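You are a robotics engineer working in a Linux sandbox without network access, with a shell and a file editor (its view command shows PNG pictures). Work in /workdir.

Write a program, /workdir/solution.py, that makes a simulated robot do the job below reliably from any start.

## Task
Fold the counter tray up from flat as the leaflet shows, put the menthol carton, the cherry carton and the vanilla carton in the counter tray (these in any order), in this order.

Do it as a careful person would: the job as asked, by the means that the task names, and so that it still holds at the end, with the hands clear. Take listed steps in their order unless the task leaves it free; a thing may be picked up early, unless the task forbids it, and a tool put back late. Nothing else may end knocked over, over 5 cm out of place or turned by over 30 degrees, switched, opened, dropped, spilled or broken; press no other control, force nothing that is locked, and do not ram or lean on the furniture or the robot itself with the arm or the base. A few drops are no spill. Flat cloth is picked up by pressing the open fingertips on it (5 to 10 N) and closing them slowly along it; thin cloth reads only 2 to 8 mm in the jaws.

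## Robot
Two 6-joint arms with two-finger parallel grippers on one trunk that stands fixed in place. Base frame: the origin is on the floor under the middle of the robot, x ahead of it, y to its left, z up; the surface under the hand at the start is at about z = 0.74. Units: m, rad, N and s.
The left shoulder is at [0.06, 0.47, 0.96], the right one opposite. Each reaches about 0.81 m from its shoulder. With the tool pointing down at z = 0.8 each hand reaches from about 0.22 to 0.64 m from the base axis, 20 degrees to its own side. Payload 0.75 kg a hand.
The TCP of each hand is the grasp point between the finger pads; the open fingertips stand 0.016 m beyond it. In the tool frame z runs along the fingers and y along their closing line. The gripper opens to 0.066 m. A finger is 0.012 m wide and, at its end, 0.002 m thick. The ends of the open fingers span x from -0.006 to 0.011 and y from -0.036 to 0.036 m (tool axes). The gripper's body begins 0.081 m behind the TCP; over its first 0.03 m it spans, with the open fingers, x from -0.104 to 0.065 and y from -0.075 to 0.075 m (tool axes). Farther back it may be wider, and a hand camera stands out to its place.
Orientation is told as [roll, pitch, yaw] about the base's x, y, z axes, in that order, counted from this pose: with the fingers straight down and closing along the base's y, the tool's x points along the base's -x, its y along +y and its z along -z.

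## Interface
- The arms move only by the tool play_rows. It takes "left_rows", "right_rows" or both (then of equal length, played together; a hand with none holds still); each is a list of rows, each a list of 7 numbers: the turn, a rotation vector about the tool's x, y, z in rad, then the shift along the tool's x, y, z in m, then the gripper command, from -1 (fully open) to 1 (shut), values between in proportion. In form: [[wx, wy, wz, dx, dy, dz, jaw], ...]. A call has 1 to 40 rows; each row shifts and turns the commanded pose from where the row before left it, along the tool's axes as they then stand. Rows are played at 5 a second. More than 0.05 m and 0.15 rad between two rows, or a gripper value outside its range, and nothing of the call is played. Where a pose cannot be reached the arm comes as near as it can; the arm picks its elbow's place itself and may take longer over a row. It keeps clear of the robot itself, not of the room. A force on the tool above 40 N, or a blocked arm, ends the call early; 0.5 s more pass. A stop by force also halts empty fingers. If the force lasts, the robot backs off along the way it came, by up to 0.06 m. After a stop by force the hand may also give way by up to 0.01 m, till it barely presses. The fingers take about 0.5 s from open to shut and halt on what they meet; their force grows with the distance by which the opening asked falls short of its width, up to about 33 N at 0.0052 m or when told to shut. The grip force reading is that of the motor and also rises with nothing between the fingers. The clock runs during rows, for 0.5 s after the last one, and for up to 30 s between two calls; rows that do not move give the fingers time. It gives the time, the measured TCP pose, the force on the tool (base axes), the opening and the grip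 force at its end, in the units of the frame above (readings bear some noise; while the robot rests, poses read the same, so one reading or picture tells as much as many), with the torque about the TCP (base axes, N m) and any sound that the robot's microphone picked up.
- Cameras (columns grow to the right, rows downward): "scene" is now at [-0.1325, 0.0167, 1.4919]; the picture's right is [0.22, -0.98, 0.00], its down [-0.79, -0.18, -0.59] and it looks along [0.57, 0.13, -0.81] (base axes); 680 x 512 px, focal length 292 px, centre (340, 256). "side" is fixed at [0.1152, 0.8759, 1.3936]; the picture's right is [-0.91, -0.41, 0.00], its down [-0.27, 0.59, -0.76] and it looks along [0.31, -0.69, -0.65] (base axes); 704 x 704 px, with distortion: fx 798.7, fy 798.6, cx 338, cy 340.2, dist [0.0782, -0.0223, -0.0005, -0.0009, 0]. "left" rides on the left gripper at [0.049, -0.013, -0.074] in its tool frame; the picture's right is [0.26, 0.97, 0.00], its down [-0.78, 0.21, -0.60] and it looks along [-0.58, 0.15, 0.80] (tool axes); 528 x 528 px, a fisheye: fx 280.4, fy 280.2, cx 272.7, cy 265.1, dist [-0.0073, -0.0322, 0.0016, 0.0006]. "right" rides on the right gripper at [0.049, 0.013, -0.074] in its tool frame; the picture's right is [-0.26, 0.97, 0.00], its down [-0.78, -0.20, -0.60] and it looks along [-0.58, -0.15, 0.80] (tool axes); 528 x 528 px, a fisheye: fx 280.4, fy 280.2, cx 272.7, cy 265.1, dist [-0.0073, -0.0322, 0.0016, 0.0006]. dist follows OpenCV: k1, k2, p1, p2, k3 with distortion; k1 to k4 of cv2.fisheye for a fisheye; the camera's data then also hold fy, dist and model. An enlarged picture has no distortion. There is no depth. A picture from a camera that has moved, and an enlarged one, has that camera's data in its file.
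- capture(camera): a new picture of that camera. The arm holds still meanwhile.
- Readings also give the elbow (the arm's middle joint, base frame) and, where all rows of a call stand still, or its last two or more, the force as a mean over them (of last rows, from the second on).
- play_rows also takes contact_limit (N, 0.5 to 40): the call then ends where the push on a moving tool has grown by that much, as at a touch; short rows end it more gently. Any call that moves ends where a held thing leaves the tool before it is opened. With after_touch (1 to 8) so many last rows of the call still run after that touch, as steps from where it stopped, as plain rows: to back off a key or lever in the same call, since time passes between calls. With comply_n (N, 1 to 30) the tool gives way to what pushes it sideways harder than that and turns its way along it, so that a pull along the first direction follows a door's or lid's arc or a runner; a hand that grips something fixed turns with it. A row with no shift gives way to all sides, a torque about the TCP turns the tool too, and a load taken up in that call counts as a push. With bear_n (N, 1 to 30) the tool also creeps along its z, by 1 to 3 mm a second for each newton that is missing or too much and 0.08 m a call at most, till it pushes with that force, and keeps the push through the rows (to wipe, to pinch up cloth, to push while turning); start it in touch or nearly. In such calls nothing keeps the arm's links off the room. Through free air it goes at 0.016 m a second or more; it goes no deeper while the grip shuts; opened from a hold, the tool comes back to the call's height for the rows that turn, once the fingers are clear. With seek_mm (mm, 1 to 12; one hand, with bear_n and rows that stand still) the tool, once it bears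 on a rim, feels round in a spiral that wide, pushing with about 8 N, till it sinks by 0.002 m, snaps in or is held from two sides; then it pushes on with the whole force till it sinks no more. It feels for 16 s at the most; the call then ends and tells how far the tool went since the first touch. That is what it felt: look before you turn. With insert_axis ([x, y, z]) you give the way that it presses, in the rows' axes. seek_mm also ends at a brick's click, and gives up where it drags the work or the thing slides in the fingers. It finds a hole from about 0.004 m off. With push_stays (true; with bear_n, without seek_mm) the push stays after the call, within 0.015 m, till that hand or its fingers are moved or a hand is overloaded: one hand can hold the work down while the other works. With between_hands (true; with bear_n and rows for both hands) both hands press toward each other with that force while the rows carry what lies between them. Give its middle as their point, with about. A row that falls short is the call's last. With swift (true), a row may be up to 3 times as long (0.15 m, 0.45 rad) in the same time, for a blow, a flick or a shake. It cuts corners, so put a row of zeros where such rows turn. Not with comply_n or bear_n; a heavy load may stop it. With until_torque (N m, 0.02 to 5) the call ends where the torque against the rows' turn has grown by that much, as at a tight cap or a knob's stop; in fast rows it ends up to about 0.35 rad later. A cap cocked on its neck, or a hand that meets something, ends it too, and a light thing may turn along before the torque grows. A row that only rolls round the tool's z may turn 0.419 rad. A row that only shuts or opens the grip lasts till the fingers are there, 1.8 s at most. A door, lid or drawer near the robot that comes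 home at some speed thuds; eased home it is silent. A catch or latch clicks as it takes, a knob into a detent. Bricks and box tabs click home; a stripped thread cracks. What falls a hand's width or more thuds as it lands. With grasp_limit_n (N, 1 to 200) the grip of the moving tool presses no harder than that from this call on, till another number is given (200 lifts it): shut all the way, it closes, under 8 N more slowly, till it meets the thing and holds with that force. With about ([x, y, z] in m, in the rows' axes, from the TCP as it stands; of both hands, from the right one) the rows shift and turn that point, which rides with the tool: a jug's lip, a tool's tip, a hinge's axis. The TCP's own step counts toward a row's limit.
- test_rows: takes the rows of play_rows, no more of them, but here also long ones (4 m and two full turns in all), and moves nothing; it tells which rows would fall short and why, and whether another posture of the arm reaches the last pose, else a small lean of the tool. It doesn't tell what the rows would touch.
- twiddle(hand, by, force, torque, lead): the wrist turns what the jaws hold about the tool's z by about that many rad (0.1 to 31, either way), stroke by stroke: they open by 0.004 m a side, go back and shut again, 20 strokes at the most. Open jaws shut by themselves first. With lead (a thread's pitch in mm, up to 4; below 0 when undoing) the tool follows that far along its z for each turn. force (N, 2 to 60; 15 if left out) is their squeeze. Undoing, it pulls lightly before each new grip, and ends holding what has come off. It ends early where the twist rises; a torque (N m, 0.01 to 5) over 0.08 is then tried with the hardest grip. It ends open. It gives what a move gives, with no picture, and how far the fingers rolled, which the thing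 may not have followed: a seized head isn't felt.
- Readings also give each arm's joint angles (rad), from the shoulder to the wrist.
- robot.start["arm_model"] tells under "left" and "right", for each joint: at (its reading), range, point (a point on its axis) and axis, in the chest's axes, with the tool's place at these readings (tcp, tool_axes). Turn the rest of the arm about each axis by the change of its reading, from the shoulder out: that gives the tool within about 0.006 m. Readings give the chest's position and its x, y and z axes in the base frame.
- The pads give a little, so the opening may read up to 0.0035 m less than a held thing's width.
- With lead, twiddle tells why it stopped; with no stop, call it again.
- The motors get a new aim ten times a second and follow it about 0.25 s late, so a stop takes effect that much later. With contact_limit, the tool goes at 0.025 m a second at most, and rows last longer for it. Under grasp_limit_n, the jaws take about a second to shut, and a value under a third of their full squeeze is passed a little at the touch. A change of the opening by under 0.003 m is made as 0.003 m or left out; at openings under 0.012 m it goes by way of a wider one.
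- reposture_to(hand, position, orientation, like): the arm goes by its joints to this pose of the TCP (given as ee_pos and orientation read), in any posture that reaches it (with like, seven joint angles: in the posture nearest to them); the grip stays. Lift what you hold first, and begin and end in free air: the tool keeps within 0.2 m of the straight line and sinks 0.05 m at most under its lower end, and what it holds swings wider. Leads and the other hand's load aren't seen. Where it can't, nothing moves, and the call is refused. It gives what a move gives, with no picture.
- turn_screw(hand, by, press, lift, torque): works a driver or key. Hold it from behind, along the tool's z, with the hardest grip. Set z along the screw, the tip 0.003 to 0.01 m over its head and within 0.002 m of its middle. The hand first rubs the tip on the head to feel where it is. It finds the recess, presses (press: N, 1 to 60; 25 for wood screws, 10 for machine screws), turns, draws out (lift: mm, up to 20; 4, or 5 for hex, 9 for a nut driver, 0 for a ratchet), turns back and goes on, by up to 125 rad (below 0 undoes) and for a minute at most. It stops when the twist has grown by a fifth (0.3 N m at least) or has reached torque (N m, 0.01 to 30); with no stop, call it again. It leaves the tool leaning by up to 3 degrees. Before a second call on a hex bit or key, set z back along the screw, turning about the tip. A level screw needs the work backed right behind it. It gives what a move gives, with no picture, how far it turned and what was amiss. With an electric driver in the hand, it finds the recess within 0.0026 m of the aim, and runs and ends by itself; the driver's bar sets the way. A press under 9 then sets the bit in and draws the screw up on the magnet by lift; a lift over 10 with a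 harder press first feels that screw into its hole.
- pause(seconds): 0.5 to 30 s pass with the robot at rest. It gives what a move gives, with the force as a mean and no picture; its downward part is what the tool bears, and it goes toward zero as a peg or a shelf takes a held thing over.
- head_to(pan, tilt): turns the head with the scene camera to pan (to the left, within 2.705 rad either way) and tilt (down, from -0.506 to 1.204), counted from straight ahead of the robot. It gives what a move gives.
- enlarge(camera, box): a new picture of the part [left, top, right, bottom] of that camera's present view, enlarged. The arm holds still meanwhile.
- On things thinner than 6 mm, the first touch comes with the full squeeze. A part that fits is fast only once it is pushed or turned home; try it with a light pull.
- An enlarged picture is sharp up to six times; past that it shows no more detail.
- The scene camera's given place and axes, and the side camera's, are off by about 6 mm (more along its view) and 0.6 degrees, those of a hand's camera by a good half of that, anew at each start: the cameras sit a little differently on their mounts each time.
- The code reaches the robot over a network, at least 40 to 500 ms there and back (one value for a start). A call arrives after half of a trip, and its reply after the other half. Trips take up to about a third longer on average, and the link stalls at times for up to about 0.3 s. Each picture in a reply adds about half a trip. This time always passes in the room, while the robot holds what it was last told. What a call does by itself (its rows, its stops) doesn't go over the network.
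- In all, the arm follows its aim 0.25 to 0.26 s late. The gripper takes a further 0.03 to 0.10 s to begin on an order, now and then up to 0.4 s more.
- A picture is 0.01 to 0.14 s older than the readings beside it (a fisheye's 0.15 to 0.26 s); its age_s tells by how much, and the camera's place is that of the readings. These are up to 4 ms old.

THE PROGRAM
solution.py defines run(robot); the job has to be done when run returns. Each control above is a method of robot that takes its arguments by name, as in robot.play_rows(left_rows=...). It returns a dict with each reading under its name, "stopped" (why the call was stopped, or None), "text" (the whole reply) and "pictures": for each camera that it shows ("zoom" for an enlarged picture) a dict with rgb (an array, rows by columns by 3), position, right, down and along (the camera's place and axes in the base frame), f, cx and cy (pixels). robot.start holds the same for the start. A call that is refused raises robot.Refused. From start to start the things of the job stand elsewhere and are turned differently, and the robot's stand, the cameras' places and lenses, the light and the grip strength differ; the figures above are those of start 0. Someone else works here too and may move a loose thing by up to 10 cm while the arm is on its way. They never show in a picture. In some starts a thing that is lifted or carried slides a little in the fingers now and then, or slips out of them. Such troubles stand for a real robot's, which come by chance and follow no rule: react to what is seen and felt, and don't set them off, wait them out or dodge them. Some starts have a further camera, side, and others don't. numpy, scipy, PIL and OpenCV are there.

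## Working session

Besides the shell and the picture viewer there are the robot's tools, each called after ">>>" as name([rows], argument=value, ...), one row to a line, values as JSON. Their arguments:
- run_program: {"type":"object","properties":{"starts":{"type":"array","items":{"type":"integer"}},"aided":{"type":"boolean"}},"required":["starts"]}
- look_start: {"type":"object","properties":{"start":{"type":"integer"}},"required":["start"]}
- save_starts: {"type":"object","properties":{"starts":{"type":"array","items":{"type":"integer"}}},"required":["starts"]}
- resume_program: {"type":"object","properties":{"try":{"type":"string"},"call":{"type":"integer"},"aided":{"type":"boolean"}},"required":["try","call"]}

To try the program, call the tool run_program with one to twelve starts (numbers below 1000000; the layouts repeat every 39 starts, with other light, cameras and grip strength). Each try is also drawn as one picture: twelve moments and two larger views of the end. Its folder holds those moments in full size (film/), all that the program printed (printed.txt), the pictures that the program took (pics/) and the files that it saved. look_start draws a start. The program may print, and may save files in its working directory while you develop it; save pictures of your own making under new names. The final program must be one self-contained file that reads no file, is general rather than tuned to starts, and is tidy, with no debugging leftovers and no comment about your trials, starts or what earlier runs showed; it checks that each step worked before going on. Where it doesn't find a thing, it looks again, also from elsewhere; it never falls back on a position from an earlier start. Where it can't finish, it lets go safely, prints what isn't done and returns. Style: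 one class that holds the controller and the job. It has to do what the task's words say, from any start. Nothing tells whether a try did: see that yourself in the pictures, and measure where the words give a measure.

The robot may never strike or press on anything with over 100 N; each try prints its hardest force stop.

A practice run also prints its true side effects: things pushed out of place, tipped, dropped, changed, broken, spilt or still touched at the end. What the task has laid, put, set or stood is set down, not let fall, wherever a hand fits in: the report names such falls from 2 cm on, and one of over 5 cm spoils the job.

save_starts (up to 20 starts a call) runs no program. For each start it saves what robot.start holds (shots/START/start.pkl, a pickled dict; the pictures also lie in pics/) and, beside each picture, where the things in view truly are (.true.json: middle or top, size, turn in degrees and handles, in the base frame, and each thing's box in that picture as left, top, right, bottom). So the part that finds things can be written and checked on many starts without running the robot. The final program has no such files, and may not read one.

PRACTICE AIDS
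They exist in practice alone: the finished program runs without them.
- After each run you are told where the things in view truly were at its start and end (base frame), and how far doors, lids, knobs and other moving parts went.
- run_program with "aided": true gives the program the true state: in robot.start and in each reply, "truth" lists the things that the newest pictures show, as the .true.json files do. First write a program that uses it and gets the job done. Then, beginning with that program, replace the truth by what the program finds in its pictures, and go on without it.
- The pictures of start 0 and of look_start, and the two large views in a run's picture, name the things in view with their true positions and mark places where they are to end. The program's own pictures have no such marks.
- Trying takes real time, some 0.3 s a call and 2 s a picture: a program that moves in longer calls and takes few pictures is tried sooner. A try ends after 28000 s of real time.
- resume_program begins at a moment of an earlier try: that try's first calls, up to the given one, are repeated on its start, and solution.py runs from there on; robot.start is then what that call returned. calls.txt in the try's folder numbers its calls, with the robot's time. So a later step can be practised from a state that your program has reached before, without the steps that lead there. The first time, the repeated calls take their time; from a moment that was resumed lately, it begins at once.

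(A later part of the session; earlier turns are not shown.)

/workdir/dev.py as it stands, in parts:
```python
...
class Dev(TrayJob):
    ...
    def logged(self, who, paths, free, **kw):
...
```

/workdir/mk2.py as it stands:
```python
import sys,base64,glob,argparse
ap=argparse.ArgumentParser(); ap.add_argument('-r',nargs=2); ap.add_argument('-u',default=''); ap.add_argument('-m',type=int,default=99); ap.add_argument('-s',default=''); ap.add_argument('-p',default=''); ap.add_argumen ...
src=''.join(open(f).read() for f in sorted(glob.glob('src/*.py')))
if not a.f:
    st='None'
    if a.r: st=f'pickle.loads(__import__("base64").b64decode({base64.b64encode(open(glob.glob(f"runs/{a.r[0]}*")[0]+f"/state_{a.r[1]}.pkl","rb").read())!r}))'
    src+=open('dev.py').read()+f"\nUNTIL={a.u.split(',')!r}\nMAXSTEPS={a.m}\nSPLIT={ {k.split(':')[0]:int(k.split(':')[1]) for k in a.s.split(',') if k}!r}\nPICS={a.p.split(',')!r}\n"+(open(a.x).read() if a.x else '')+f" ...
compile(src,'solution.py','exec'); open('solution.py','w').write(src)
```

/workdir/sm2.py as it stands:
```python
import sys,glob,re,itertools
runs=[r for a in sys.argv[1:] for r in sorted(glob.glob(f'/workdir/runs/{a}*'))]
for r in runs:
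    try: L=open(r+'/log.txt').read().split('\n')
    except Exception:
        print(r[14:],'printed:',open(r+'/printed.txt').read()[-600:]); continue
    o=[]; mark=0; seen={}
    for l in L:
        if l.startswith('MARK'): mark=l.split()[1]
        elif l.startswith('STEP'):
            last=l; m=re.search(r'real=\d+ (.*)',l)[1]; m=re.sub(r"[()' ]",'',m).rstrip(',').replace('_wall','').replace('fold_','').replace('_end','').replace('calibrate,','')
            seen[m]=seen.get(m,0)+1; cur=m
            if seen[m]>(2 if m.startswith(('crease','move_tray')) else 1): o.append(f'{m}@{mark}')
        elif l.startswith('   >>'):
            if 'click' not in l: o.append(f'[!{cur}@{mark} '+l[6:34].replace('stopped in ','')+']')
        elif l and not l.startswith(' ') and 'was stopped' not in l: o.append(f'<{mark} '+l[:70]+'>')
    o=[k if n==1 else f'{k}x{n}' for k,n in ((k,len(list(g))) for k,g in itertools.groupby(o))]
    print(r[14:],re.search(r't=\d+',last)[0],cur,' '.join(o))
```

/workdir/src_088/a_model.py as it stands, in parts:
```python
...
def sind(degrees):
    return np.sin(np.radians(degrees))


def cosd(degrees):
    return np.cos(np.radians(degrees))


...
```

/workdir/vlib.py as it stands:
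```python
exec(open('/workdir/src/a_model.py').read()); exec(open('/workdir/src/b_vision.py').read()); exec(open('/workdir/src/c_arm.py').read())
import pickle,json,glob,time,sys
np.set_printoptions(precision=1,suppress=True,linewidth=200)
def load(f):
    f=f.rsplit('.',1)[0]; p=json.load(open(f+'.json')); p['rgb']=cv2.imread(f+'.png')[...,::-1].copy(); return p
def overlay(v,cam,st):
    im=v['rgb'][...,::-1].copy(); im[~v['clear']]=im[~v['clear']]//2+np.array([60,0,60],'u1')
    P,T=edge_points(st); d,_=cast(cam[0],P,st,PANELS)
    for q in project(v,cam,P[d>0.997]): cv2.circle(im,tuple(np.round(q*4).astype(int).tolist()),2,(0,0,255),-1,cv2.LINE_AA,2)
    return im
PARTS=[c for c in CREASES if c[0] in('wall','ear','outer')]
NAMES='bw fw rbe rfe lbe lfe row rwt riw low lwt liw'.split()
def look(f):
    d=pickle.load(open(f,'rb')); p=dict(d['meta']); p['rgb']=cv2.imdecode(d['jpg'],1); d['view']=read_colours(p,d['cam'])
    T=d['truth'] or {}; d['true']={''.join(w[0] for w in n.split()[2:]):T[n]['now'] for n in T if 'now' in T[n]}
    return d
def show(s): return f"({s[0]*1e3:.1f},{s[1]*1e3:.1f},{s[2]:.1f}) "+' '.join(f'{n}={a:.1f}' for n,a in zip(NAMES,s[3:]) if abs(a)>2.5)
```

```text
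truly, at the end (base frame, m): counter tray middle [0.401, -0.02, 0.741], turned 92.0 degrees; menthol carton middle [0.402, 0.045, 0.765], turned 2.0 degrees; counter tray inside top [0.397, -0.02, 0.743], turned 92.0 degrees; cherry carton middle [0.403, -0.084, 0.765], turned -179.0 degrees; vanilla carton middle [0.403, -0.02, 0.765], turned -178.0 degrees; counter tray left wall top middle [0.404, -0.133, 0.794], turned to 91.5 degrees (shut 90.0, open 0.0); counter tray left outer wall middle [0.404, -0.136, 0.768], turned to 89.5 degrees (shut 90.0, open 0.0); counter tray left back ear middle [0.37, -0.133, 0.767], turned to 89.5 degrees (shut 90.0, open 0.0); counter tray left inner wall middle [0.404, -0.129, 0.768], turned to 87.7 degrees (shut 90.0, open 0.0); counter tray left front ear middle [0.439, -0.131, 0.767], turned to 89.5 degrees (shut 90.0, open 0.0); counter tray right wall top middle [0.398, 0.093, 0.795], turned to 89.2 degrees (shut 90.0, open 0.0); counter tray right outer wall middle [0.398, 0.096, 0.768], turned to 89.5 degrees (shut 90.0, open 0.0); counter tray right back ear middle [0.363, 0.092, 0.767], turned to 89.5 degrees (shut 90.0, open 0.0); counter tray right inner wall middle [0.398, 0.089, 0.769], turned to 90.0 degrees (shut 90.0, open 0.0); counter tray right front ear middle [0.432, 0.094, 0.767], turned to 89.5 degrees (shut 90.0, open 0.0)
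truly, parts that move: counter tray right outer wall turns from 90 (shut) to 0 (open) degrees: 0 at the start, -3.4 to 90.4 on the way, 89.5 at the end; counter tray right wall top turns from 90 (shut) to 0 (open) degrees: 0 at the start, 0 to 99.5 on the way, 89.2 at the end; counter tray right front ear turns from 90 (shut) to 0 (open) degrees: 0 at the start, -41.4 to 164.4 on the way, 89.5 at the end; counter tray right back ear turns from 90 (shut) to 0 (open) degrees: 0 at the start, -61.3 to 160 on the way, 89.5 at the end; counter tray front wall turns from 90 (shut) to 0 (open) degrees: 0 at the start, 0 to 150.5 on the way, 89.3 at the end; counter tray back wall turns from 90 (shut) to 0 (open) degrees: 0 at the start, 0 to 155.9 on the way, 89.3 at the end; counter tray right inner wall turns from 90 (shut) to 0 (open) degrees: 0 at the start, 0 to 109.9 on the way, 90 at the end; counter tray left outer wall turns from 90 (shut) to 0 (open) degrees: 0 at the start, -3.2 to 90.4 on the way, 89.5 at the end

start 6: the program ran to its end; ended at 1126 s after 586 calls; force stops 0; side effects: none; picture: runs/095_start6/film.png
truly, at the start (base frame, m): counter tray middle [0.454, -0.076, 0.741], turned 70.0 degrees; menthol carton middle [0.392, 0.346, 0.762], turned 48.0 degrees; counter tray inside top [0.451, -0.075, 0.743], turned 70.0 degrees; cherry carton middle [0.474, -0.414, 0.762], turned -85.0 degrees; vanilla carton middle [0.556, -0.327, 0.762], turned 176.0 degrees; counter tray left inner wall middle [0.385, -0.265, 0.741], turned to 0.0 degrees (shut 90.0, open 0.0); counter tray left wall top middle [0.395, -0.238, 0.741], turned to 0.0 degrees (shut 90.0, open 0.0); counter tray left front ear middle [0.487, -0.237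, 0.741], turned to 0.0 degrees (shut 90.0, open 0.0); counter tray left outer wall middle [0.405, -0.21, 0.741], turned to 0.0 degrees (shut 90.0, open 0.0); counter tray left back ear middle [0.325, -0.177, 0.741], turned to 0.0 degrees (shut 90.0, open 0.0); counter tray right back ear middle [0.421, 0.085, 0.741], turned to 0.0 degrees (shut 90.0, open 0.0); counter tray back wall middle [0.372, -0.046, 0.741], turned to 0.0 degrees (shut 90.0, open 0.0); counter tray front wall middle [0.537, -0.107, 0.741], turned to 0.0 degrees (shut 90.0, open 0.0); counter tray right outer wall middle [0.504, 0.058, 0.741], turned to 0.0 degrees (shut 90.0, open 0.0); counter tray right wall top middle [0.514, 0.086, 0.741], turned to 0.0 degrees (shut 90.0, open 0.0); counter tray right inner wall middle [0.524, 0.113, 0.741], turned to 0.0 degrees (shut 90.0, open 0.0)
truly, at the end (base frame, m): counter tray middle [0.396, 0.001, 0.741], turned 92.0 degrees; menthol carton middle [0.394, 0.066, 0.765], turned 1.0 degrees; counter tray inside top [0.392, 0.001, 0.743], turned 92.0 degrees; cherry carton middle [0.399, -0.062, 0.765], turned -178.0 degrees; vanilla carton middle [0.398, 0.001, 0.765], turned -178.0 degrees; counter tray left wall top middle [0.399, -0.112, 0.795], turned to 90.3 degrees (shut 90.0, open 0.0); counter tray right wall top middle [0.392, 0.114, 0.794], turned to 91.6 degrees (shut 90.0, open 0.0); counter tray left outer wall middle [0.4, -0.115, 0.768], turned to 89.5 degrees (shut 90.0, open 0.0); counter tray left back ear middle [0.365, -0.113, 0.767], turned to 89.5 degrees (shut 90.0, open 0.0); counter tray right outer wall middle [0.392, 0.117, 0.768], turned to 89.5 degrees (shut 90.0, open 0.0); counter tray right back ear middle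 [0.358, 0.113, 0.767], turned to 89.5 degrees (shut 90.0, open 0.0); counter tray left inner wall middle [0.399, -0.108, 0.768], turned to 89.0 degrees (shut 90.0, open 0.0); counter tray right inner wall middle [0.392, 0.11, 0.768], turned to 87.6 degrees (shut 90.0, open 0.0); counter tray right front ear middle [0.427, 0.115, 0.767], turned to 89.5 degrees (shut 90.0, open 0.0); counter tray left front ear middle [0.434, -0.11, 0.767], turned to 89.5 degrees (shut 90.0, open 0.0)
truly, parts that move: counter tray left inner wall turns from 90 (shut) to 0 (open) degrees: 0 at the start, -0.1 to 109.7 on the way, 89 at the end; counter tray left wall top turns from 90 (shut) to 0 (open) degrees: 0 at the start, 0 to 99.5 on the way, 90.3 at the end; counter tray left front ear turns from 90 (shut) to 0 (open) degrees: 0 at the start, -47.3 to 166.7 on the way, 89.5 at the end; counter tray left outer wall turns from 90 (shut) to 0 (open) degrees: 0 at the start, -1.7 to 90.4 on the way, 89.5 at the end; counter tray left back ear turns from 90 (shut) to 0 (open) degrees: 0 at the start, -61.5 to 162.7 on the way, 89.5 at the end; counter tray right back ear turns from 90 (shut) to 0 (open) degrees: 0 at the start, -61.5 to 163 on the way, 89.5 at the end; counter tray back wall turns from 90 (shut) to 0 (open) degrees: 0 at the start, 0 to 156.1 on the way, 89.3 at the end; counter tray front wall turns from 90 (shut) to 0 (open) degrees: 0 at the start, 0 to 152.1 on the way, 89.3 at the end

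start 8: the program ran to its end; ended at 1080 s after 543 calls; force stops 0; side effects: none; picture: runs/095_start8/film.png
truly, at the start (base frame, m): counter tray middle [0.432, -0.061, 0.741], turned 103.0 degrees; menthol carton middle [0.498, 0.326, 0.762], turned 114.0 degrees; counter tray inside top [0.428, -0.062, 0.743], turned 103.0 degrees; cherry carton middle [0.34, -0.433, 0.762], turned -57.0 degrees; vanilla carton middle [0.443, -0.426, 0.762], turned -90.0 degrees; counter tray right back ear middle [0.315, 0.055, 0.741], turned to 0.0 degrees (shut 90.0, open 0.0); counter tray right outer wall middle [0.399, 0.078, 0.741], turned to 0.0 degrees (shut 90.0, open 0.0); counter tray right wall top middle [0.392, 0.107, 0.741], turned to 0.0 degrees (shut 90.0, open 0.0); counter tray right inner wall middle [0.385, 0.135, 0.741], turned to 0.0 degrees (shut 90.0, open 0.0); counter tray back wall middle [0.346, -0.081, 0.741], turned to 0.0 degrees (shut 90.0, open 0.0); counter tray right front ear middle [0.484, 0.095, 0.741], turned to 0.0 degrees (shut 90.0, open 0.0); counter tray left back ear middle [0.38, -0.217, 0.741], turned to 0.0 degrees (shut 90.0, open 0.0); counter tray front wall middle [0.518, -0.04, 0.741], turned to 0.0 degrees (shut 90.0, open 0.0); counter tray left wall top middle [0.472, -0.228, 0.741], turned to 0.0 degrees (shut 90.0, open 0.0); counter tray left inner wall middle [0.479, -0.257, 0.741], turned to 0.0 degrees (shut 90.0, open 0.0); counter tray left outer wall middle [0.465, -0.199, 0.741], turned to 0.0 degrees (shut 90.0, open 0.0)
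truly, at the end (base frame, m): counter tray middle [0.398, -0.001, 0.741], turned 92.0 degrees; menthol carton middle [0.396, 0.062, 0.765], turned 1.0 degrees; counter tray inside top [0.394, -0.001, 0.743], turned 92.0 degrees; cherry carton middle [0.403, -0.067, 0.765], turned -179.0 degrees; vanilla carton middle [0.399, -0.006, 0.765], turned -179.0 degrees; counter tray left wall top middle [0.401, -0.114, 0.794], turned to 92.4 degrees (shut 90.0, open 0.0); counter tray right wall top middle [0.395, 0.112, 0.794], turned to 91.3 degrees (shut 90.0, open 0.0); counter tray left outer wall middle [0.401, -0.117, 0.768], turned to 89.5 degrees (shut 90.0, open 0.0); counter tray left back ear middle [0.366, -0.115, 0.767], turned to 89.5 degrees (shut 90.0, open 0.0); counter tray left inner wall middle [0.401, -0.11, 0.768], turned to 86.9 degrees (shut 90.0, open 0.0); counter tray left front ear middle [0.435, -0.113, 0.767], turned to 89.5 degrees (shut 90.0, open 0.0); counter tray right outer wall middle [0.394, 0.115, 0.768], turned to 89.5 degrees (shut 90.0, open 0.0); counter tray right back ear middle [0.36, 0.111, 0.767], turned to 89.5 degrees (shut 90.0, open 0.0); counter tray right inner wall middle [0.395, 0.108, 0.768], turned to 87.9 degrees (shut 90.0, open 0.0); counter tray right front ear middle [0.429, 0.112, 0.767], turned to 89.5 degrees (shut 90.0, open 0.0)
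truly, parts that move: counter tray right back ear turns from 90 (shut) to 0 (open) degrees: 0 at the start, -63 to 161.6 on the way, 89.5 at the end; counter tray right outer wall turns from 90 (shut) to 0 (open) degrees: 0 at the start, -4.6 to 90.4 on the way, 89.5 at the end; counter tray right wall top turns from 90 (shut) to 0 (open) degrees: 0 at the start, -0.5 to 99.1 on the way, 91.3 at the end; counter tray right inner wall turns from 90 (shut) to 0 (open) degrees: 0 at the start, 0 to 111.4 on the way, 87.9 at the end; counter tray back wall turns from 90 (shut) to 0 (open) degrees: 0 at the start, 0 to 156.5 on the way, 89.3 at the end; counter tray right front ear turns from 90 (shut) to 0 (open) degrees: 0 at the start, -41.3 to 169 on the way, 89.5 at the end; counter tray left back ear turns from 90 (shut) to 0 (open) degrees: 0 at the start, -63 to 161 on the way, 89.5 at the end; counter tray front wall turns from 90 (shut) to 0 (open) degrees: 0 at the start, 0 to 150.7 on the way, 89.3 at the end

start 9: the program ran to its end; ended at 1400 s after 738 calls; force stops 2, the hardest at 40 N; side effects: none; picture: runs/095_start9/film.png
truly, at the start (base frame, m): counter tray middle [0.369, -0.022, 0.741], turned -112.0 degrees; menthol carton middle [0.416, 0.26, 0.762], turned -6.0 degrees; counter tray inside top [0.373, -0.023, 0.743], turned -112.0 degrees; cherry carton middle [0.524, -0.283, 0.762], turned -21.0 degrees; vanilla carton middle [0.312, -0.308, 0.762], turned -29.0 degrees; counter tray right back ear middle [0.398, -0.183, 0.741], turned to 0.0 degrees (shut 90.0, open 0.0); counter tray right wall top middle [0.306, -0.182, 0.741], turned to 0.0 degrees (shut 90.0, open 0.0); counter tray right outer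 wall middle [0.316, -0.154, 0.741], turned to 0.0 degrees (shut 90.0, open 0.0); counter tray right inner wall middle [0.295, -0.209, 0.741], turned to 0.0 degrees (shut 90.0, open 0.0); counter tray front wall middle [0.287, 0.011, 0.741], turned to 0.0 degrees (shut 90.0, open 0.0); counter tray right front ear middle [0.237, -0.12, 0.741], turned to 0.0 degrees (shut 90.0, open 0.0); counter tray left front ear middle [0.339, 0.14, 0.741], turned to 0.0 degrees (shut 90.0, open 0.0); counter tray back wall middle [0.451, -0.054, 0.741], turned to 0.0 degrees (shut 90.0, open 0.0); counter tray left outer wall middle [0.421, 0.111, 0.741], turned to 0.0 degrees (shut 90.0, open 0.0); counter tray left wall top middle [0.432, 0.139, 0.741], turned to 0.0 degrees (shut 90.0, open 0.0); counter tray left inner wall middle [0.443, 0.166, 0.741], turned to 0.0 degrees (shut 90.0, open 0.0)
truly, at the end (base frame, m): counter tray middle [0.388, 0.0, 0.741], turned -92.0 degrees; menthol carton middle [0.394, 0.065, 0.765], turned 178.0 degrees; counter tray inside top [0.392, 0.0, 0.743], turned -92.0 degrees; cherry carton middle [0.385, -0.064, 0.765], turned -2.0 degrees; vanilla carton middle [0.39, 0.0, 0.765], turned 178.0 degrees; counter tray right wall top middle [0.384, -0.113, 0.794], turned to 91.0 degrees (shut 90.0, open 0.0); counter tray left wall top middle [0.393, 0.113, 0.795], turned to 90.1 degrees (shut 90.0, open 0.0); counter tray right outer wall middle [0.384, -0.116, 0.768], turned to 89.5 degrees (shut 90.0, open 0.0); counter tray left outer wall middle [0.393, 0.116, 0.768], turned to 89.5 degrees (shut 90.0, open 0.0); counter tray left front ear middle [0.358, 0.114, 0.767], turned to 89.5 degrees (shut 90.0, open 0.0); counter tray right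 front ear middle [0.349, -0.111, 0.767], turned to 89.5 degrees (shut 90.0, open 0.0); counter tray right back ear middle [0.418, -0.114, 0.767], turned to 89.5 degrees (shut 90.0, open 0.0); counter tray right inner wall middle [0.384, -0.109, 0.768], turned to 88.2 degrees (shut 90.0, open 0.0); counter tray left inner wall middle [0.393, 0.109, 0.768], turned to 89.1 degrees (shut 90.0, open 0.0); counter tray left back ear middle [0.428, 0.111, 0.767], turned to 89.5 degrees (shut 90.0, open 0.0)
truly, parts that move: counter tray right back ear turns from 90 (shut) to 0 (open) degrees: 0 at the start, -52.5 to 168.6 on the way, 89.5 at the end; counter tray right wall top turns from 90 (shut) to 0 (open) degrees: 0 at the start, 0 to 99.5 on the way, 91 at the end; counter tray right outer wall turns from 90 (shut) to 0 (open) degrees: 0 at the start, -2.9 to 90.4 on the way, 89.5 at the end; counter tray right inner wall turns from 90 (shut) to 0 (open) degrees: 0 at the start, 0 to 111.8 on the way, 88.2 at the end; counter tray front wall turns from 90 (shut) to 0 (open) degrees: 0 at the start, 0 to 156.2 on the way, 89.4 at the end; counter tray right front ear turns from 90 (shut) to 0 (open) degrees: 0 at the start, -63.1 to 164.3 on the way, 89.5 at the end; counter tray left front ear turns from 90 (shut) to 0 (open) degrees: 0 at the start, -63.1 to 163.7 on the way, 89.5 at the end; counter tray back wall turns from 90 (shut) to 0 (open) degrees: 0 at the start, 0 to 153.7 on the way, 89.4 at the end

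start 10: the program ran to its end; ended at 1073 s after 566 calls; force stops 0; side effects: none; picture: runs/095_start10/film.png
truly, at the start (base frame, m): counter tray middle [0.465, -0.06, 0.741], turned 115.0 degrees; menthol carton middle [0.502, 0.412, 0.762], turned -85.0 degrees; counter tray inside top [0.461, -0.062, 0.743], turned 115.0 degrees; cherry carton middle [0.627, -0.285, 0.762], turned -143.0 degrees; vanilla carton middle [0.483, -0.341, 0.762], turned -174.0 degrees; counter tray left back ear middle [0.446, -0.224, 0.741], turned to 0.0 degrees (shut 90.0, open 0.0); counter tray back wall middle [0.385, -0.098, 0.741], turned to 0.0 degrees (shut 90.0, open 0.0); counter tray left outer wall middle [0.526, -0.189, 0.741], turned to 0.0 degrees (shut 90.0, open 0.0); counter tray right inner wall middle [0.378, 0.122, 0.741], turned to 0.0 degrees (shut 90.0, open 0.0); counter tray right wall top middle [0.391, 0.096, 0.741], turned to 0.0 degrees (shut 90.0, open 0.0); counter tray left wall top middle [0.538, -0.216, 0.741], turned to 0.0 degrees (shut 90.0, open 0.0); counter tray right back ear middle [0.327, 0.029, 0.741], turned to 0.0 degrees (shut 90.0, open 0.0); counter tray right outer wall middle [0.404, 0.069, 0.741], turned to 0.0 degrees (shut 90.0, open 0.0); counter tray left inner wall middle [0.551, -0.243, 0.741], turned to 0.0 degrees (shut 90.0, open 0.0); counter tray right front ear middle [0.483, 0.103, 0.741], turned to 0.0 degrees (shut 90.0, open 0.0); counter tray left front ear middle [0.603, -0.149, 0.741], turned to 0.0 degrees (shut 90.0, open 0.0)
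truly, at the end (base frame, m): counter tray middle [0.39, -0.01, 0.741], turned 89.0 degrees; menthol carton middle [0.392, 0.055, 0.765], turned -179.0 degrees; counter tray inside top [0.386, -0.01, 0.743], turned 89.0 degrees; cherry carton middle [0.393, -0.077, 0.765], turned 179.0 degrees; vanilla carton middle [0.392, -0.013, 0.765], turned 0.0 degrees; counter tray left wall top middle [0.389, -0.123, 0.794], turned to 90.8 degrees (shut 90.0, open 0.0); counter tray left outer wall middle [0.389, -0.126, 0.768], turned to 89.5 degrees (shut 90.0, open 0.0); counter tray left back ear middle [0.354, -0.123, 0.767], turned to 89.5 degrees (shut 90.0, open 0.0); counter tray left inner wall middle [0.389, -0.119, 0.768], turned to 88.4 degrees (shut 90.0, open 0.0); counter tray left front ear middle [0.424, -0.123, 0.767], turned to 89.5 degrees (shut 90.0, open 0.0); counter tray right wall top middle [0.391, 0.102, 0.795], turned to 89.2 degrees (shut 90.0, open 0.0); counter tray right outer wall middle [0.391, 0.106, 0.768], turned to 89.5 degrees (shut 90.0, open 0.0); counter tray right back ear middle [0.357, 0.103, 0.767], turned to 89.5 degrees (shut 90.0, open 0.0); counter tray right inner wall middle [0.391, 0.099, 0.769], turned to 90.0 degrees (shut 90.0, open 0.0); counter tray right front ear middle [0.426, 0.102, 0.767], turned to 89.5 degrees (shut 90.0, open 0.0)
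truly, parts that move: counter tray left back ear turns from 90 (shut) to 0 (open) degrees: 0 at the start, -50.8 to 160.9 on the way, 89.5 at the end; counter tray back wall turns from 90 (shut) to 0 (open) degrees: 0 at the start, 0 to 152.8 on the way, 89.3 at the end; counter tray left outer wall turns from 90 (shut) to 0 (open) degrees: 0 at the start, -1.7 to 90.4 on the way, 89.5 at the end; counter tray right inner wall turns from 90 (shut) to 0 (open) degrees: 0 at the start, -0.5 to 110.4 on the way, 90 at the end; counter tray right wall top turns from 90 (shut) to 0 (open) degrees: 0 at the start, -0.9 to 99.2 on the way, 89.2 at the end; counter tray left wall top turns from 90 (shut) to 0 (open) degrees: 0 at the start, 0 to 99.6 on the way, 90.8 at the end; counter tray right back ear turns from 90 (shut) to 0 (open) degrees: 0 at the start, -50.8 to 160.9 on the way, 89.5 at the end; counter tray right outer wall turns from 90 (shut) to 0 (open) degrees: 0 at the start, -2.4 to 90.4 on the way, 89.5 at the end

start 12: the program ran to its end; ended at 1342 s after 646 calls; force stops 0; side effects: none; picture: runs/095_start12/film.png
truly, at the start (base frame, m): counter tray middle [0.323, 0.044, 0.741], turned -124.0 degrees; menthol carton middle [0.419, 0.364, 0.762], turned -131.0 degrees; counter tray inside top [0.326, 0.042, 0.743], turned -124.0 degrees; cherry carton middle [0.54, -0.259, 0.762], turned -137.0 degrees; vanilla carton middle [0.371, -0.319, 0.762], turned 75.0 degrees; counter tray left outer wall middle [0.403, 0.162, 0.741], turned to 0.0 degrees (shut 90.0, open 0.0); counter tray front wall middle [0.25, 0.094, 0.741], turned to 0.0 degrees (shut 90.0, open 0.0); counter tray left front ear middle [0.33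, 0.208, 0.741], turned to 0.0 degrees (shut 90.0, open 0.0); counter tray left wall top middle [0.42, 0.187, 0.741], turned to 0.0 degrees (shut 90.0, open 0.0); counter tray back wall middle [0.395, -0.006, 0.741], turned to 0.0 degrees (shut 90.0, open 0.0); counter tray left back ear middle [0.473, 0.111, 0.741], turned to 0.0 degrees (shut 90.0, open 0.0); counter tray left inner wall middle [0.436, 0.211, 0.741], turned to 0.0 degrees (shut 90.0, open 0.0); counter tray right back ear middle [0.316, -0.12, 0.741], turned to 0.0 degrees (shut 90.0, open 0.0); counter tray right outer wall middle [0.242, -0.074, 0.741], turned to 0.0 degrees (shut 90.0, open 0.0); counter tray right front ear middle [0.172, -0.022, 0.741], turned to 0.0 degrees (shut 90.0, open 0.0); counter tray right wall top middle [0.226, -0.098, 0.741], turned to 0.0 degrees (shut 90.0, open 0.0)
truly, at the end (base frame, m): counter tray middle [0.396, -0.003, 0.741], turned -91.0 degrees; menthol carton middle [0.397, 0.061, 0.765], turned 179.0 degrees; counter tray inside top [0.4, -0.003, 0.743], turned -91.0 degrees; cherry carton middle [0.397, -0.066, 0.765], turned 179.0 degrees; vanilla carton middle [0.394, -0.002, 0.765], turned -1.0 degrees; counter tray right wall top middle [0.394, -0.116, 0.794], turned to 91.4 degrees (shut 90.0, open 0.0); counter tray left wall top middle [0.398, 0.11, 0.795], turned to 89.7 degrees (shut 90.0, open 0.0); counter tray right outer wall middle [0.394, -0.119, 0.768], turned to 89.5 degrees (shut 90.0, open 0.0); counter tray left outer wall middle [0.398, 0.113, 0.768], turned to 89.5 degrees (shut 90.0, open 0.0); counter tray left front ear middle [0.363, 0.11, 0.767], turned to 89.5 degrees (shut 90.0, open 0.0); counter tray right inner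 wall middle [0.394, -0.112, 0.768], turned to 87.9 degrees (shut 90.0, open 0.0); counter tray left inner wall middle [0.398, 0.106, 0.769], turned to 89.6 degrees (shut 90.0, open 0.0); counter tray right back ear middle [0.428, -0.116, 0.767], turned to 89.5 degrees (shut 90.0, open 0.0); counter tray left back ear middle [0.432, 0.109, 0.767], turned to 89.5 degrees (shut 90.0, open 0.0)
truly, parts that move: counter tray left outer wall turns from 90 (shut) to 0 (open) degrees: 0 at the start, -1.4 to 90.4 on the way, 89.5 at the end; counter tray front wall turns from 90 (shut) to 0 (open) degrees: 0 at the start, 0 to 156 on the way, 89.4 at the end; counter tray left front ear turns from 90 (shut) to 0 (open) degrees: 0 at the start, -61.8 to 162.9 on the way, 89.5 at the end; counter tray left wall top turns from 90 (shut) to 0 (open) degrees: 0 at the start, -0.9 to 99.5 on the way, 89.7 at the end; counter tray back wall turns from 90 (shut) to 0 (open) degrees: 0 at the start, 0 to 153.4 on the way, 89.3 at the end; counter tray left back ear turns from 90 (shut) to 0 (open) degrees: 0 at the start, -51.6 to 169.4 on the way, 89.5 at the end; counter tray left inner wall turns from 90 (shut) to 0 (open) degrees: 0 at the start, -0.4 to 112.9 on the way, 89.6 at the end; counter tray right back ear turns from 90 (shut) to 0 (open) degrees: 0 at the start, -51.6 to 171.3 on the way, 89.5 at the end

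start 15: the program ran to its end; ended at 1390 s after 730 calls; force stops 1, the hardest at 40 N; side effects: none; picture: runs/095_start15/film.png
truly, at the start (base frame, m): counter tray middle [0.418, -0.033, 0.741], turned -61.0 degrees; menthol carton middle [0.398, 0.413, 0.762], turned -21.0 degrees; counter tray inside top [0.421, -0.032, 0.743], turned -61.0 degrees; cherry carton middle [0.306, -0.412, 0.762], turned 165.0 degrees; vanilla carton middle [0.338, -0.27, 0.762], turned 10.0 degrees; counter tray left outer wall middle [0.348, 0.091, 0.741], turned to 0.0 degrees (shut 90.0, open 0.0); counter tray left wall top middle [0.334, 0.117, 0.741], turned to 0.0 degrees (shut 90.0, open 0.0); counter tray left inner wall middle [0.32, 0.143, 0.741], turned to 0.0 degrees (shut 90.0, open 0.0); counter tray left front ear middle [0.274, 0.046, 0.741], turned to 0.0 degrees (shut 90.0, open 0.0); counter tray left back ear middle [0.426, 0.131, 0.741], turned to 0.0 degrees (shut 90.0, open 0.0); counter tray right front ear middle [0.41, -0.198, 0.741], turned to 0.0 degrees (shut 90.0, open 0.0); counter tray front wall middle [0.341, -0.076, 0.741], turned to 0.0 degrees (shut 90.0, open 0.0); counter tray back wall middle [0.495, 0.009, 0.741], turned to 0.0 degrees (shut 90.0, open 0.0); counter tray right outer wall middle [0.487, -0.158, 0.741], turned to 0.0 degrees (shut 90.0, open 0.0); counter tray right wall top middle [0.501, -0.184, 0.741], turned to 0.0 degrees (shut 90.0, open 0.0); counter tray right inner wall middle [0.516, -0.21, 0.741], turned to 0.0 degrees (shut 90.0, open 0.0)
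truly, at the end (base frame, m): counter tray middle [0.394, -0.026, 0.741], turned -91.0 degrees; menthol carton middle [0.398, 0.413, 0.762], turned -21.0 degrees; counter tray inside top [0.398, -0.026, 0.743], turned -91.0 degrees; cherry carton middle [0.306, -0.412, 0.762], turned 165.0 degrees; vanilla carton middle [0.411, -0.36, 0.762], turned -1.0 degrees; counter tray right wall top middle [0.392, -0.138, 0.796], turned to 70.2 degrees (shut 90.0, open 0.0); counter tray right outer wall middle [0.392, -0.142, 0.768], turned to 89.5 degrees (shut 90.0, open 0.0); counter tray right front ear middle [0.357, -0.138, 0.767], turned to 89.5 degrees (shut 90.0, open 0.0); counter tray right inner wall middle [0.392, -0.133, 0.771], turned to 105.3 degrees (shut 90.0, open 0.0); counter tray right back ear middle [0.427, -0.139, 0.767], turned to 89.5 degrees (shut 90.0, open 0.0); counter tray left wall top middle [0.396, 0.087, 0.794], turned to 91.4 degrees (shut 90.0, open 0.0); counter tray left outer wall middle [0.396, 0.09, 0.768], turned to 89.5 degrees (shut 90.0, open 0.0); counter tray left front ear middle [0.361, 0.088, 0.767], turned to 89.5 degrees (shut 90.0, open 0.0); counter tray left inner wall middle [0.396, 0.083, 0.768], turned to 87.8 degrees (shut 90.0, open 0.0); counter tray left back ear middle [0.431, 0.087, 0.767], turned to 89.5 degrees (shut 90.0, open 0.0)
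truly, parts that move: counter tray left outer wall turns from 90 (shut) to 0 (open) degrees: 0 at the start, -1.2 to 90.4 on the way, 89.5 at the end; counter tray left wall top turns from 90 (shut) to 0 (open) degrees: 0 at the start, -1 to 99.5 on the way, 91.4 at the end; counter tray left inner wall turns from 90 (shut) to 0 (open) degrees: 0 at the start, -0.5 to 109.6 on the way, 87.8 at the end; counter tray left front ear turns from 90 (shut) to 0 (open) degrees: 0 at the start, -60.6 to 161.8 on the way, 89.5 at the end; counter tray left back ear turns from 90 (shut) to 0 (open) degrees: 0 at the start, -43.6 to 166.3 on the way, 89.5 at the end; counter tray right front ear turns from 90 (shut) to 0 (open) degrees: 0 at the start, -60.6 to 159.5 on the way, 89.5 at the end; counter tray front wall turns from 90 (shut) to 0 (open) degrees: 0 at the start, 0 to 155.9 on the way, 88.9 at the end; counter tray back wall turns from 90 (shut) to 0 (open) degrees: 0 at the start, 0 to 151.1 on the way, 88.5 at the end
```

```bash
cd /workdir; python3 sm2.py 095 | cut -c1-420
```

```text
095_start10 t=1072 None crack@95 crack@115 crease,-1@210 crease,-1@228 crease,1@286
095_start12 t=1341 None crease,-1@202 crease,-1@220 move_tray@279 crease,1@291 roll,1@462 seat,1@482 roll,-1@546 seat,-1@566 <615 put_in: the vanilla carton is not where it was> put_in,vanilla@623
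095_start15 t=1390 roll,-1 [!scoop,-1@142 row 9 (right hand] scoop,-1@161 crease,-1@217 move_tray@235 crease,1@287 crease,1@305 roll,-1@525 roll,-1@545 move_tray@565 roll,-1@577 roll,-1@597 set,-1@618 roll,-1@629 move_tray@649 set,-1@661 roll,-1@672 roll,-1@693 seat,-1@713 roll,-1@725 <725 Not done: folding the tray, putting in the menthol carton, putting in >
095_start20 t=1272 None crease,-1@216 crease,1@274 move_tray@314 roll,1@456 seat,1@476 roll,-1@541 roll,-1@561 seat,-1@582
095_start30 t=1161 None move_tray@70 [!scoop,-1@158 row 7 (right hand] scoop,-1@177 crease,-1@234 crease,1@292 move_tray@355 roll,-1@525 roll,-1@546 seat,-1@566
095_start38 t=1544 roll,-1 crease,-1@219 crease,-1@238 roll,-1@500 move_tray@522 roll,-1@534 roll,-1@554 move_tray@574 roll,-1@586 roll,-1@606 move_tray@626 roll,-1@638 roll,-1@658 move_tray@678 set,-1@690 roll,-1@701 <701 Not done: folding the tray, putting in the menthol carton, putting in >
095_start4 t=1245 None crease,-1@198 crease,-1@216 crease,1@276 move_tray@385
095_start6 t=1126 None crease,-1@199 crease,-1@217 crease,1@276 crease,1@295 move_tray@402
095_start65 t=1349 put_in,vanilla crease,-1@213 crease,-1@231 crease,1@290 crease,1@308 roll,1@478 roll,1@498 seat,1@518 put_in,vanilla@634 <634 put_in: the vanilla carton is not where it was> put_in,vanilla@642 put_in,vanilla@658 put_in,vanilla@674 put_in,vanilla@692 put_in,vanilla@708 put_in,vanilla@726 put_in,vanilla@742 <742 Not done: putting in the vanilla carton>
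095_start7 t=452 move_tray [!scoop,-1@146 row 18 (left hand] move_tray@178 move_tray@191 move_tray@204 move_tray@217 move_tray@230 move_tray@243 move_tray@256 <256 Not done: folding the tray, putting in the menthol carton, putting in >
095_start8 t=1079 None crease,-1@173 crease,-1@191 roll,-1@451 seat,-1@471
095_start9 t=1399 None [!scoop,-1@145 row 7 (right hand] move_tray@164 scoop,-1@178 [!scoop,-1@178 row 7 (right hand] move_tray@197 scoop,-1@209 crease,-1@265 crease,-1@283 crease,1@343 crease,1@361 move_tray@379 crease,1@391 roll,1@560 seat,1@580 roll,-1@646 seat,-1@666
```

```bash
cd /workdir; cat > rl.sh <<'E'
#!/bin/bash
# rl.sh RUN : roll lines only
awk '/STEP.*roll_end/{p=1} /^MARK/{p=0} p' runs/$1/log.txt | grep 'STEP\|pinch_home<\|push_home<\|roll_end<att\|stopped in\|heard\|^roll_end\|lift<' | sed -E 's/ [lr][bf]e=[0-9.]+//g; s/pinch_home<roll_end/PH/; s/ [lr]@\[-?4[0-9],.*g0//; s/ real=[0-9]+//; s/ [lr]iw=(8[6-9]|9[01]) [lr]ow=(89|90) [lr]wt=(8[89]|9[0-3])//' | cut -c1-170
E
chmod +x rl.sh; ./rl.sh 095_start38 | sed -n '/roll_end., -1/,$p' | head -26; echo; ./rl.sh 095_start15 | sed -n '/roll_end., -1/,$p' | head -16;  echo; ./rl.sh 095_start20 | sed -n '/roll_end., -1/,$p' | head -16; echo;  ./rl.sh 095_start30 | sed -n '/roll_end., -1/,$p' | head -14; echo; ./rl.sh 095_start65 | head -14
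```

```text
STEP 472 t=980 ('roll_end', -1)
  483 roll_end<attempt r@[-92,0,13] e[2.1 1.  2.8] F[6,9,-2] g60 (390,-13,88,t0) bw=89 fw=88 liw=57 low=90 lwt=100
  484 PH r@[-124,0,19] e[-0.5  0.4  1. ] F[-5,-6,3] g33 (390,-13,88,t0) bw=89 fw=88 liw=60 low=89 lwt=98
  485 PH r@[-117,0,19] e[ 0.7  0.6 -1.1] F[7,8,-5] g9 (390,-13,88,t0) bw=89 fw=88 liw=110 low=90 lwt=70
  486 PH r@[-108,-1,12] e[1.5 1.3 3.9] F[-1,-2,-3] g24 (390,-13,88,t0) bw=89 fw=88 liw=109 low=90 lwt=69
  488 lift<roll_end r@[-101,-1,94] e[-0.6 -0.1 -1.7] F[0,-1,-5] g24 (390,-13,88,t0) bw=89 fw=88 liw=109 low=90 lwt=69
STEP 505 t=1055 ('roll_end', -1)
  515 roll_end<attempt r@[-128,0,19] e[ 0.5  0.7 -1.8] F[2,2,2] g46 (390,-12,88,t0) bw=89 fw=88 liw=74 low=85 lwt=62
  516 PH r@[-124,0,19] e[-1.8 -0.4 -8.1] F[8,11,-11] g35 (389,-13,87,t0) bw=89 fw=88 liw=130 low=88 lwt=14
  517 PH r@[-117,0,19] e[ -6.9   2.  -12.7] F[8,15,-15] g19 (385,-16,87,t1) bw=89 fw=88 liw=134 low=91 lwt=29
  518 PH r@[-124,0,19] e[-2.9 -2.7 -6.9] F[-3,-2,-1] g33 (388,-14,88,t0) bw=89 fw=88 liw=121 low=89 lwt=34
  519 PH r@[-117,0,19] e[-2.5 -1.3 -9.1] F[8,11,-11] g8 (388,-13,88,t0) bw=89 fw=88 liw=121 low=90 lwt=59
  520 PH r@[-110,3,4] e[1.9 0.5 3.9] F[-1,-1,-4] g24 (388,-13,88,t0) bw=89 fw=88 liw=117 low=90 lwt=63
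  522 lift<roll_end r@[-103,3,86] e[-1.8 -1.1 -3.2] F[0,0,-5] g24 (385,-31,88,t19) bw=89 fw=88 liw=106 low=89 lwt=56
STEP 539 t=1130 ('roll_end', -1)
  549 roll_end<attempt r@[-117,0,44] e[ 0.9 -1.3  0.4] F[-6,-6,1] g42 (387,6,91,t0) bw=89 fw=89 liw=76 low=88 lwt=39
  550 PH r@[-124,0,19] e[0.3 1.1 0.7] F[-6,-8,3] g34 (387,6,91,t0) bw=89 fw=89 liw=103 low=88 lwt=56
  551 PH r@[-117,0,19] e[-1.   1.6 -1.3] F[6,8,-3] g9 (387,6,91,t0) bw=89 fw=89 liw=117 low=90 lwt=63
  552 PH r@[-107,1,12] e[0.9 1.6 2.6] F[2,1,-5] g24 (387,6,91,t0) bw=89 fw=89 liw=114 low=90 lwt=64
  554 lift<roll_end r@[-100,1,94] e[0.2 1.2 0.5] F[-1,0,-5] g24 (387,-12,91,t20) bw=89 fw=89 liw=102 low=88 lwt=56
STEP 559 t=1181 ('roll_end', -1)
  569 roll_end<attempt r@[-117,0,44] e[ 1.  -1.4  0.2] F[-6,-6,2] g42 (388,-21,91,t0) bw=89 fw=89 liw=76 low=87 lwt=39
  570 PH r@[-124,0,19] e[0.6 2.2 2.1] F[-6,-8,1] g34 (388,-21,91,t0) bw=89 fw=89 liw=102 low=88 lwt=55
  571 PH r@[-117,0,19] e[-0.6  1.2 -2.1] F[5,6,-5] g9 (387,-21,90,t0) bw=89 fw=89 liw=119 low=90 lwt=60
  572 PH r@[-107,1,11] e[1.  2.3 4.8] F[2,1,-3] g24 (387,-21,90,t0) bw=89 fw=89 liw=114 low=90 lwt=62
  574 lift<roll_end r@[-100,1,93] e[ 0.2  2.3 -0.2] F[-1,0,-5] g24 (387,-38,90,t20) bw=89 fw=89 liw=102 low=88 lwt=57

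STEP 498 t=908 ('roll_end', -1)
  508 roll_end<attempt r@[-92,0,13] e[-0.   2.8  2.6] F[6,9,-2] g60 (395,-7,89,t0) bw=88 fw=89 riw=56 row=90 rwt=100
  509 PH r@[-124,0,19] e[-0.8  3.2  0.1] F[-7,-7,3] g33 (395,-7,89,t0) bw=88 fw=89 riw=58 row=89 rwt=98
  510 PH r@[-117,0,19] e[-0.8  2.2 -1. ] F[8,8,-5] g9 (395,-7,89,t0) bw=88 fw=89 riw=110 row=90 rwt=70
  511 PH r@[-106,1,12] e[0.5 2.5 3.4] F[-1,-2,-4] g24 (394,-7,89,t0) bw=88 fw=89 riw=109 row=90 rwt=69
  513 lift<roll_end r@[-99,1,94] e[-1.7  2.8 -1.5] F[0,-1,-5] g24 (394,-6,89,t0) bw=88 fw=89 riw=109 row=90 rwt=70
STEP 530 t=974 ('roll_end', -1)
  540 roll_end<attempt r@[-128,0,19] e[ 0.7 -0.7 -0.5] F[1,0,3] g46 (395,-7,89,t0) bw=88 fw=89 riw=108 row=90 rwt=70
  541 PH r@[-124,0,19] e[0.7 0.8 0.4] F[8,10,-5] g33 (395,-7,89,t0) bw=88 fw=89 riw=108 row=90 rwt=70
  542 PH r@[-117,0,19] e[-1.3  2.4 -1.1] F[5,10,-2] g9 (394,-7,89,t0) bw=88 fw=89 riw=111 row=90 rwt=69
  543 PH r@[-106,1,12] e[1.7 2.  4. ] F[1,0,-4] g24 (394,-7,89,t0) bw=88 fw=89 riw=109 row=90 rwt=70
  545 lift<roll_end r@[-99,1,94] e[-0.7  0.5  0. ] F[0,0,-4] g24 (393,-26,89,t19) bw=88 fw=89 riw=89 row=88 rwt=67
STEP 550 t=1016 ('roll_end', -1)
  560 roll_end<attempt r@[-117,0,44] e[1.6 0.2 0.7] F[-7,-7,3] g42 (393,-29,89,t0) bw=88 fw=89 riw=65 row=90 rwt=53
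  561 PH r@[-124,0,19] e[1.1 1.8 2.4] F[-8,-10,3] g32 (393,-29,89,t0) bw=88 fw=89 riw=86 row=88 rwt=72
  562 PH r@[-117,0,19] e[ 1.5  1.7 -0.4] F[9,9,-4] g9 (393,-29,89,t0) bw=88 fw=89 riw=111 row=90 rwt=69

STEP 513 t=979 ('roll_end', -1)
  523 roll_end<attempt r@[-92,0,13] e[1.5 3.4 4.2] F[5,9,-3] g60 (401,3,92,t0) bw=89 fw=88 liw=54 low=90 lwt=100
  524 PH r@[-124,0,19] e[-0.7  2.   1.2] F[-8,-9,4] g33 (401,3,92,t0) bw=89 fw=88 liw=59 low=89 lwt=98
  525 PH r@[-117,0,19] e[-0.6  1.8 -0.5] F[6,9,-8] g9 (400,3,92,t0) bw=89 fw=88 liw=110 low=90 lwt=70
  526 PH r@[-107,1,13] e[2.2 1.1 3.5] F[1,0,-4] g24 (401,3,92,t0) bw=89 fw=88 liw=109 low=90 lwt=69
  528 lift<roll_end r@[-100,1,95] e[-1.2  0.5 -1. ] F[0,-2,-4] g24 (400,3,92,t0) bw=89 fw=88 liw=109 low=90 lwt=69
STEP 546 t=1054 ('roll_end', -1)
  556 roll_end<attempt r@[-128,0,19] e[ 2.1 -0.1 -0.9] F[1,1,3] g46 (400,2,92,t0) bw=89 fw=88 liw=109 low=90 lwt=70
  557 PH r@[-124,0,19] e[ 0.9 -0.6 -2.4] F[6,8,-5] g33 (400,2,92,t0) bw=89 fw=88 liw=109 low=90 lwt=70
  558 PH r@[-117,0,19] e[-0.7  1.8 -3.4] F[11,12,-4] g8 (400,2,91,t0) bw=89 fw=88 liw=111 low=90 lwt=69
  559 PH r@[-107,1,10] e[0.3 1.7 2.2] F[0,0,-4] g25 (400,2,91,t0) bw=89 fw=88 liw=108 low=90 lwt=70
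  561 lift<roll_end r@[-100,1,92] e[-0.9  0.4 -1.3] F[0,-2,-6] g24 (400,-16,92,t17) bw=89 fw=88 liw=89 low=88 lwt=67
STEP 566 t=1093 ('roll_end', -1)
  577 roll_end<attempt r@[-117,0,44] e[ 3.  -1.6  1.3] F[-8,-8,1] g42 (400,-18,92,t0) bw=89 fw=88 liw=65 low=88 lwt=53
  578 PH r@[-124,0,19] e[1.  1.6 0.8] F[-9,-9,2] g34 (400,-18,92,t0) bw=89 fw=88 liw=87 low=88 lwt=72
  579 PH r@[-117,0,19] e[ 0.8  0.9 -1.7] F[7,9,-5] g8 (400,-18,91,t0) bw=89 fw=88 liw=110 low=90 lwt=70

STEP 497 t=903 ('roll_end', -1)
  508 roll_end<attempt r@[-92,0,13] e[2.1 2.1 4.6] F[6,9,0] g60 (402,2,90,t0) bw=88 fw=89 riw=56 row=90 rwt=100
  509 PH r@[-124,0,19] e[1.4 0.6 2.5] F[-8,-8,3] g34 (402,1,90,t0) bw=88 fw=89 riw=60 row=89 rwt=98
  510 PH r@[-117,0,19] e[1.8 1.3 1. ] F[9,10,-6] g8 (402,1,90,t0) bw=88 fw=89 riw=110 row=90 rwt=70
  511 PH r@[-107,-2,14] e[2.4 1.2 4.4] F[0,-1,-3] g25 (402,1,90,t0) bw=88 fw=89 riw=109 row=90 rwt=69
  513 lift<roll_end r@[-100,-2,96] e[0.7 0.3 0.5] F[-2,-2,-5] g24 (401,2,90,t0) bw=88 fw=89 riw=109 row=90 rwt=70
STEP 530 t=970 ('roll_end', -1)
  541 roll_end<attempt r@[-128,0,19] e[ 0.2 -0.2 -1.1] F[2,4,2] g46 (401,2,89,t0) bw=88 fw=89 riw=108 row=90 rwt=70
  542 PH r@[-124,0,19] e[1.4 0.4 0.4] F[7,10,-4] g33 (401,2,89,t0) bw=88 fw=89 riw=108 row=90 rwt=70
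  543 PH r@[-117,0,19] e[-1.3  3.1 -0.2] F[10,14,-1] g8 (400,2,89,t0) bw=88 fw=89 riw=111 row=90 rwt=69
  544 PH r@[-106,1,13] e[1.  1.7 5.4] F[1,0,-3] g24 (400,2,89,t0) bw=88 fw=89 riw=109 row=90 rwt=69
  546 lift<roll_end r@[-99,1,95] e[-1.1  1.1  0.2] F[0,-1,-5] g24 (398,-17,90,t19) bw=88 fw=89 riw=89 row=88 rwt=66
STEP 551 t=1009 ('roll_end', -1)
  561 roll_end<attempt r@[-117,0,44] e[ 0.  -1.3  0.1] F[-8,-7,2] g42 (398,-19,89,t0) bw=88 fw=89 riw=65 row=88 rwt=53

STEP 450 t=824 ('roll_end', 1)
  460 roll_end<attempt l@[92,0,13] e[ 1.3 -3.8  0.5] F[2,-6,6] g61 (377,35,78,t0) bw=87 fw=88 riw=58 row=90 rwt=99
  461 PH l@[124,0,19] e[-0.1 -3.5  0.7] F[-6,5,2] g34 (377,35,78,t0) bw=87 fw=88 riw=59 row=89 rwt=98
  462 PH l@[117,0,19] e[-1.  -2.3 -0.8] F[5,-6,-8] g9 (376,35,78,t0) bw=87 fw=87 riw=109 row=90 rwt=71
  463 PH l@[106,0,12] e[ 1.6 -3.1  3.1] F[0,0,-3] g24 (376,35,78,t0) bw=87 fw=87 riw=109 row=90 rwt=70
  465 lift<roll_end l@[99,0,94] e[-0.2 -2.7 -1. ] F[0,1,-4] g24 (376,34,78,t0) bw=87 fw=87 riw=108 row=90 rwt=70
STEP 483 t=893 ('roll_end', 1)
  493 roll_end<attempt l@[128,0,19] e[ 0.6  0.8 -0.4] F[1,-2,3] g46 (376,33,78,t0) bw=87 fw=87 riw=108 row=90 rwt=70
  494 PH l@[124,0,19] e[ 0.9  1.  -2.6] F[5,-5,-4] g33 (376,33,78,t0) bw=87 fw=87 riw=108 row=90 rwt=70
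  495 PH l@[117,0,19] e[-1.4 -2.  -2.2] F[8,-10,-2] g8 (375,33,78,t0) bw=87 fw=87 riw=112 row=90 rwt=68
  496 PH l@[106,1,11] e[ 1.4 -2.2  2.8] F[-1,1,-5] g24 (375,33,78,t0) bw=87 fw=87 riw=108 row=90 rwt=70
  498 lift<roll_end l@[99,1,93] e[ 0.3 -0.7 -0.6] F[-1,0,-5] g24 (378,46,78,t13) bw=87 fw=87 riw=91 row=88 rwt=67
STEP 503 t=931 ('roll_end', 1)
  513 roll_end<attempt l@[117,0,44] e[2.7 1.8 2.1] F[-7,6,2] g42 (379,47,78,t0) bw=86 fw=87 riw=65 row=86 rwt=53
```

```bash
cd /workdir; cat t7.py | head -30; grep -B3 "STEP 472 \|STEP 505 " runs/095_start38/log.txt | grep MARK; grep -B4 "STEP 498 " runs/095_start15/log.txt | grep MARK; cat > x1.py <<'E'
_pl = Dev.play
def tab(self):
    T = self.truth; o = ''
    for s in ('left', 'right'):
        try: a, b, c = (T[f'counter tray {s} {n}']['now'] for n in ('outer wall', 'wall top', 'inner wall'))
        except KeyError: continue
        if a > 80 and not (abs(b - 90) < 4 and abs(c - 89) < 4):
            u = 115.9 + 53 * cosd(a) + 6.7 * cosd(a + b) + 53.4 * cosd(a + b + c); z = 1 + 53 * sind(a) + 6.7 * sind(a + b) + 53.4 * sind(a + b + c)
            o += f' o{a:.1f} t{b:.1f} i{c:.1f} tab u{u:.2f} z{z:.2f}'
    return o
Dev.tru = tab
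def _play(self, paths, free=False, **kw):
    if len(paths) == 2 and _sys._getframe(1).f_code.co_name == 'pinch_home':
        for k in range(0, max(map(len, paths.values())), 2): self.logged('rel', {s: p[k:k + 2] for s, p in paths.items()}, free, **kw)
        return
    return _pl(self, paths, free, **kw)
Dev.play = _play
E
python3 mk2.py -r 095_start38 467 -m 2 -x x1.py
```

```text
from vlib import *
for r in ['075_start33','076_start33','078_start24','078_start26']:
    last={}
    for f in sorted(glob.glob(f'runs/{r}/look_*.pkl'),key=lambda f:int(f.split('_')[-1][:-4])):
        d=pickle.load(open(f,'rb')); T=d['truth']; t={''.join(w[0] for w in n.split()[2:]):T[n]['now'] for n in T if 'now' in T[n]}
        for e in 'rl':
            o,a,b=(t.get(e+k,0) for k in ('ow','wt','iw'))
            if a>30 and np.abs(np.array([o,a,b])-last.get(e,0)).max()>0.35:
                last[e]=np.array([o,a,b])
                print(r[:11],f.split('_')[-1][:-4],e,o,a,b,'sum %.1f'%(o+a+b),'tab u %.2f z %.2f'%(115.9+53*cosd(o)+6.7*cosd(o+a)+53.4*cosd(o+a+b),1+53*sind(o)+6.7*sind(o+a)+53.4*sind(o+a+b)),'walls',t['bw'],t['fw'])
MARK 467
MARK 500
MARK 493
```

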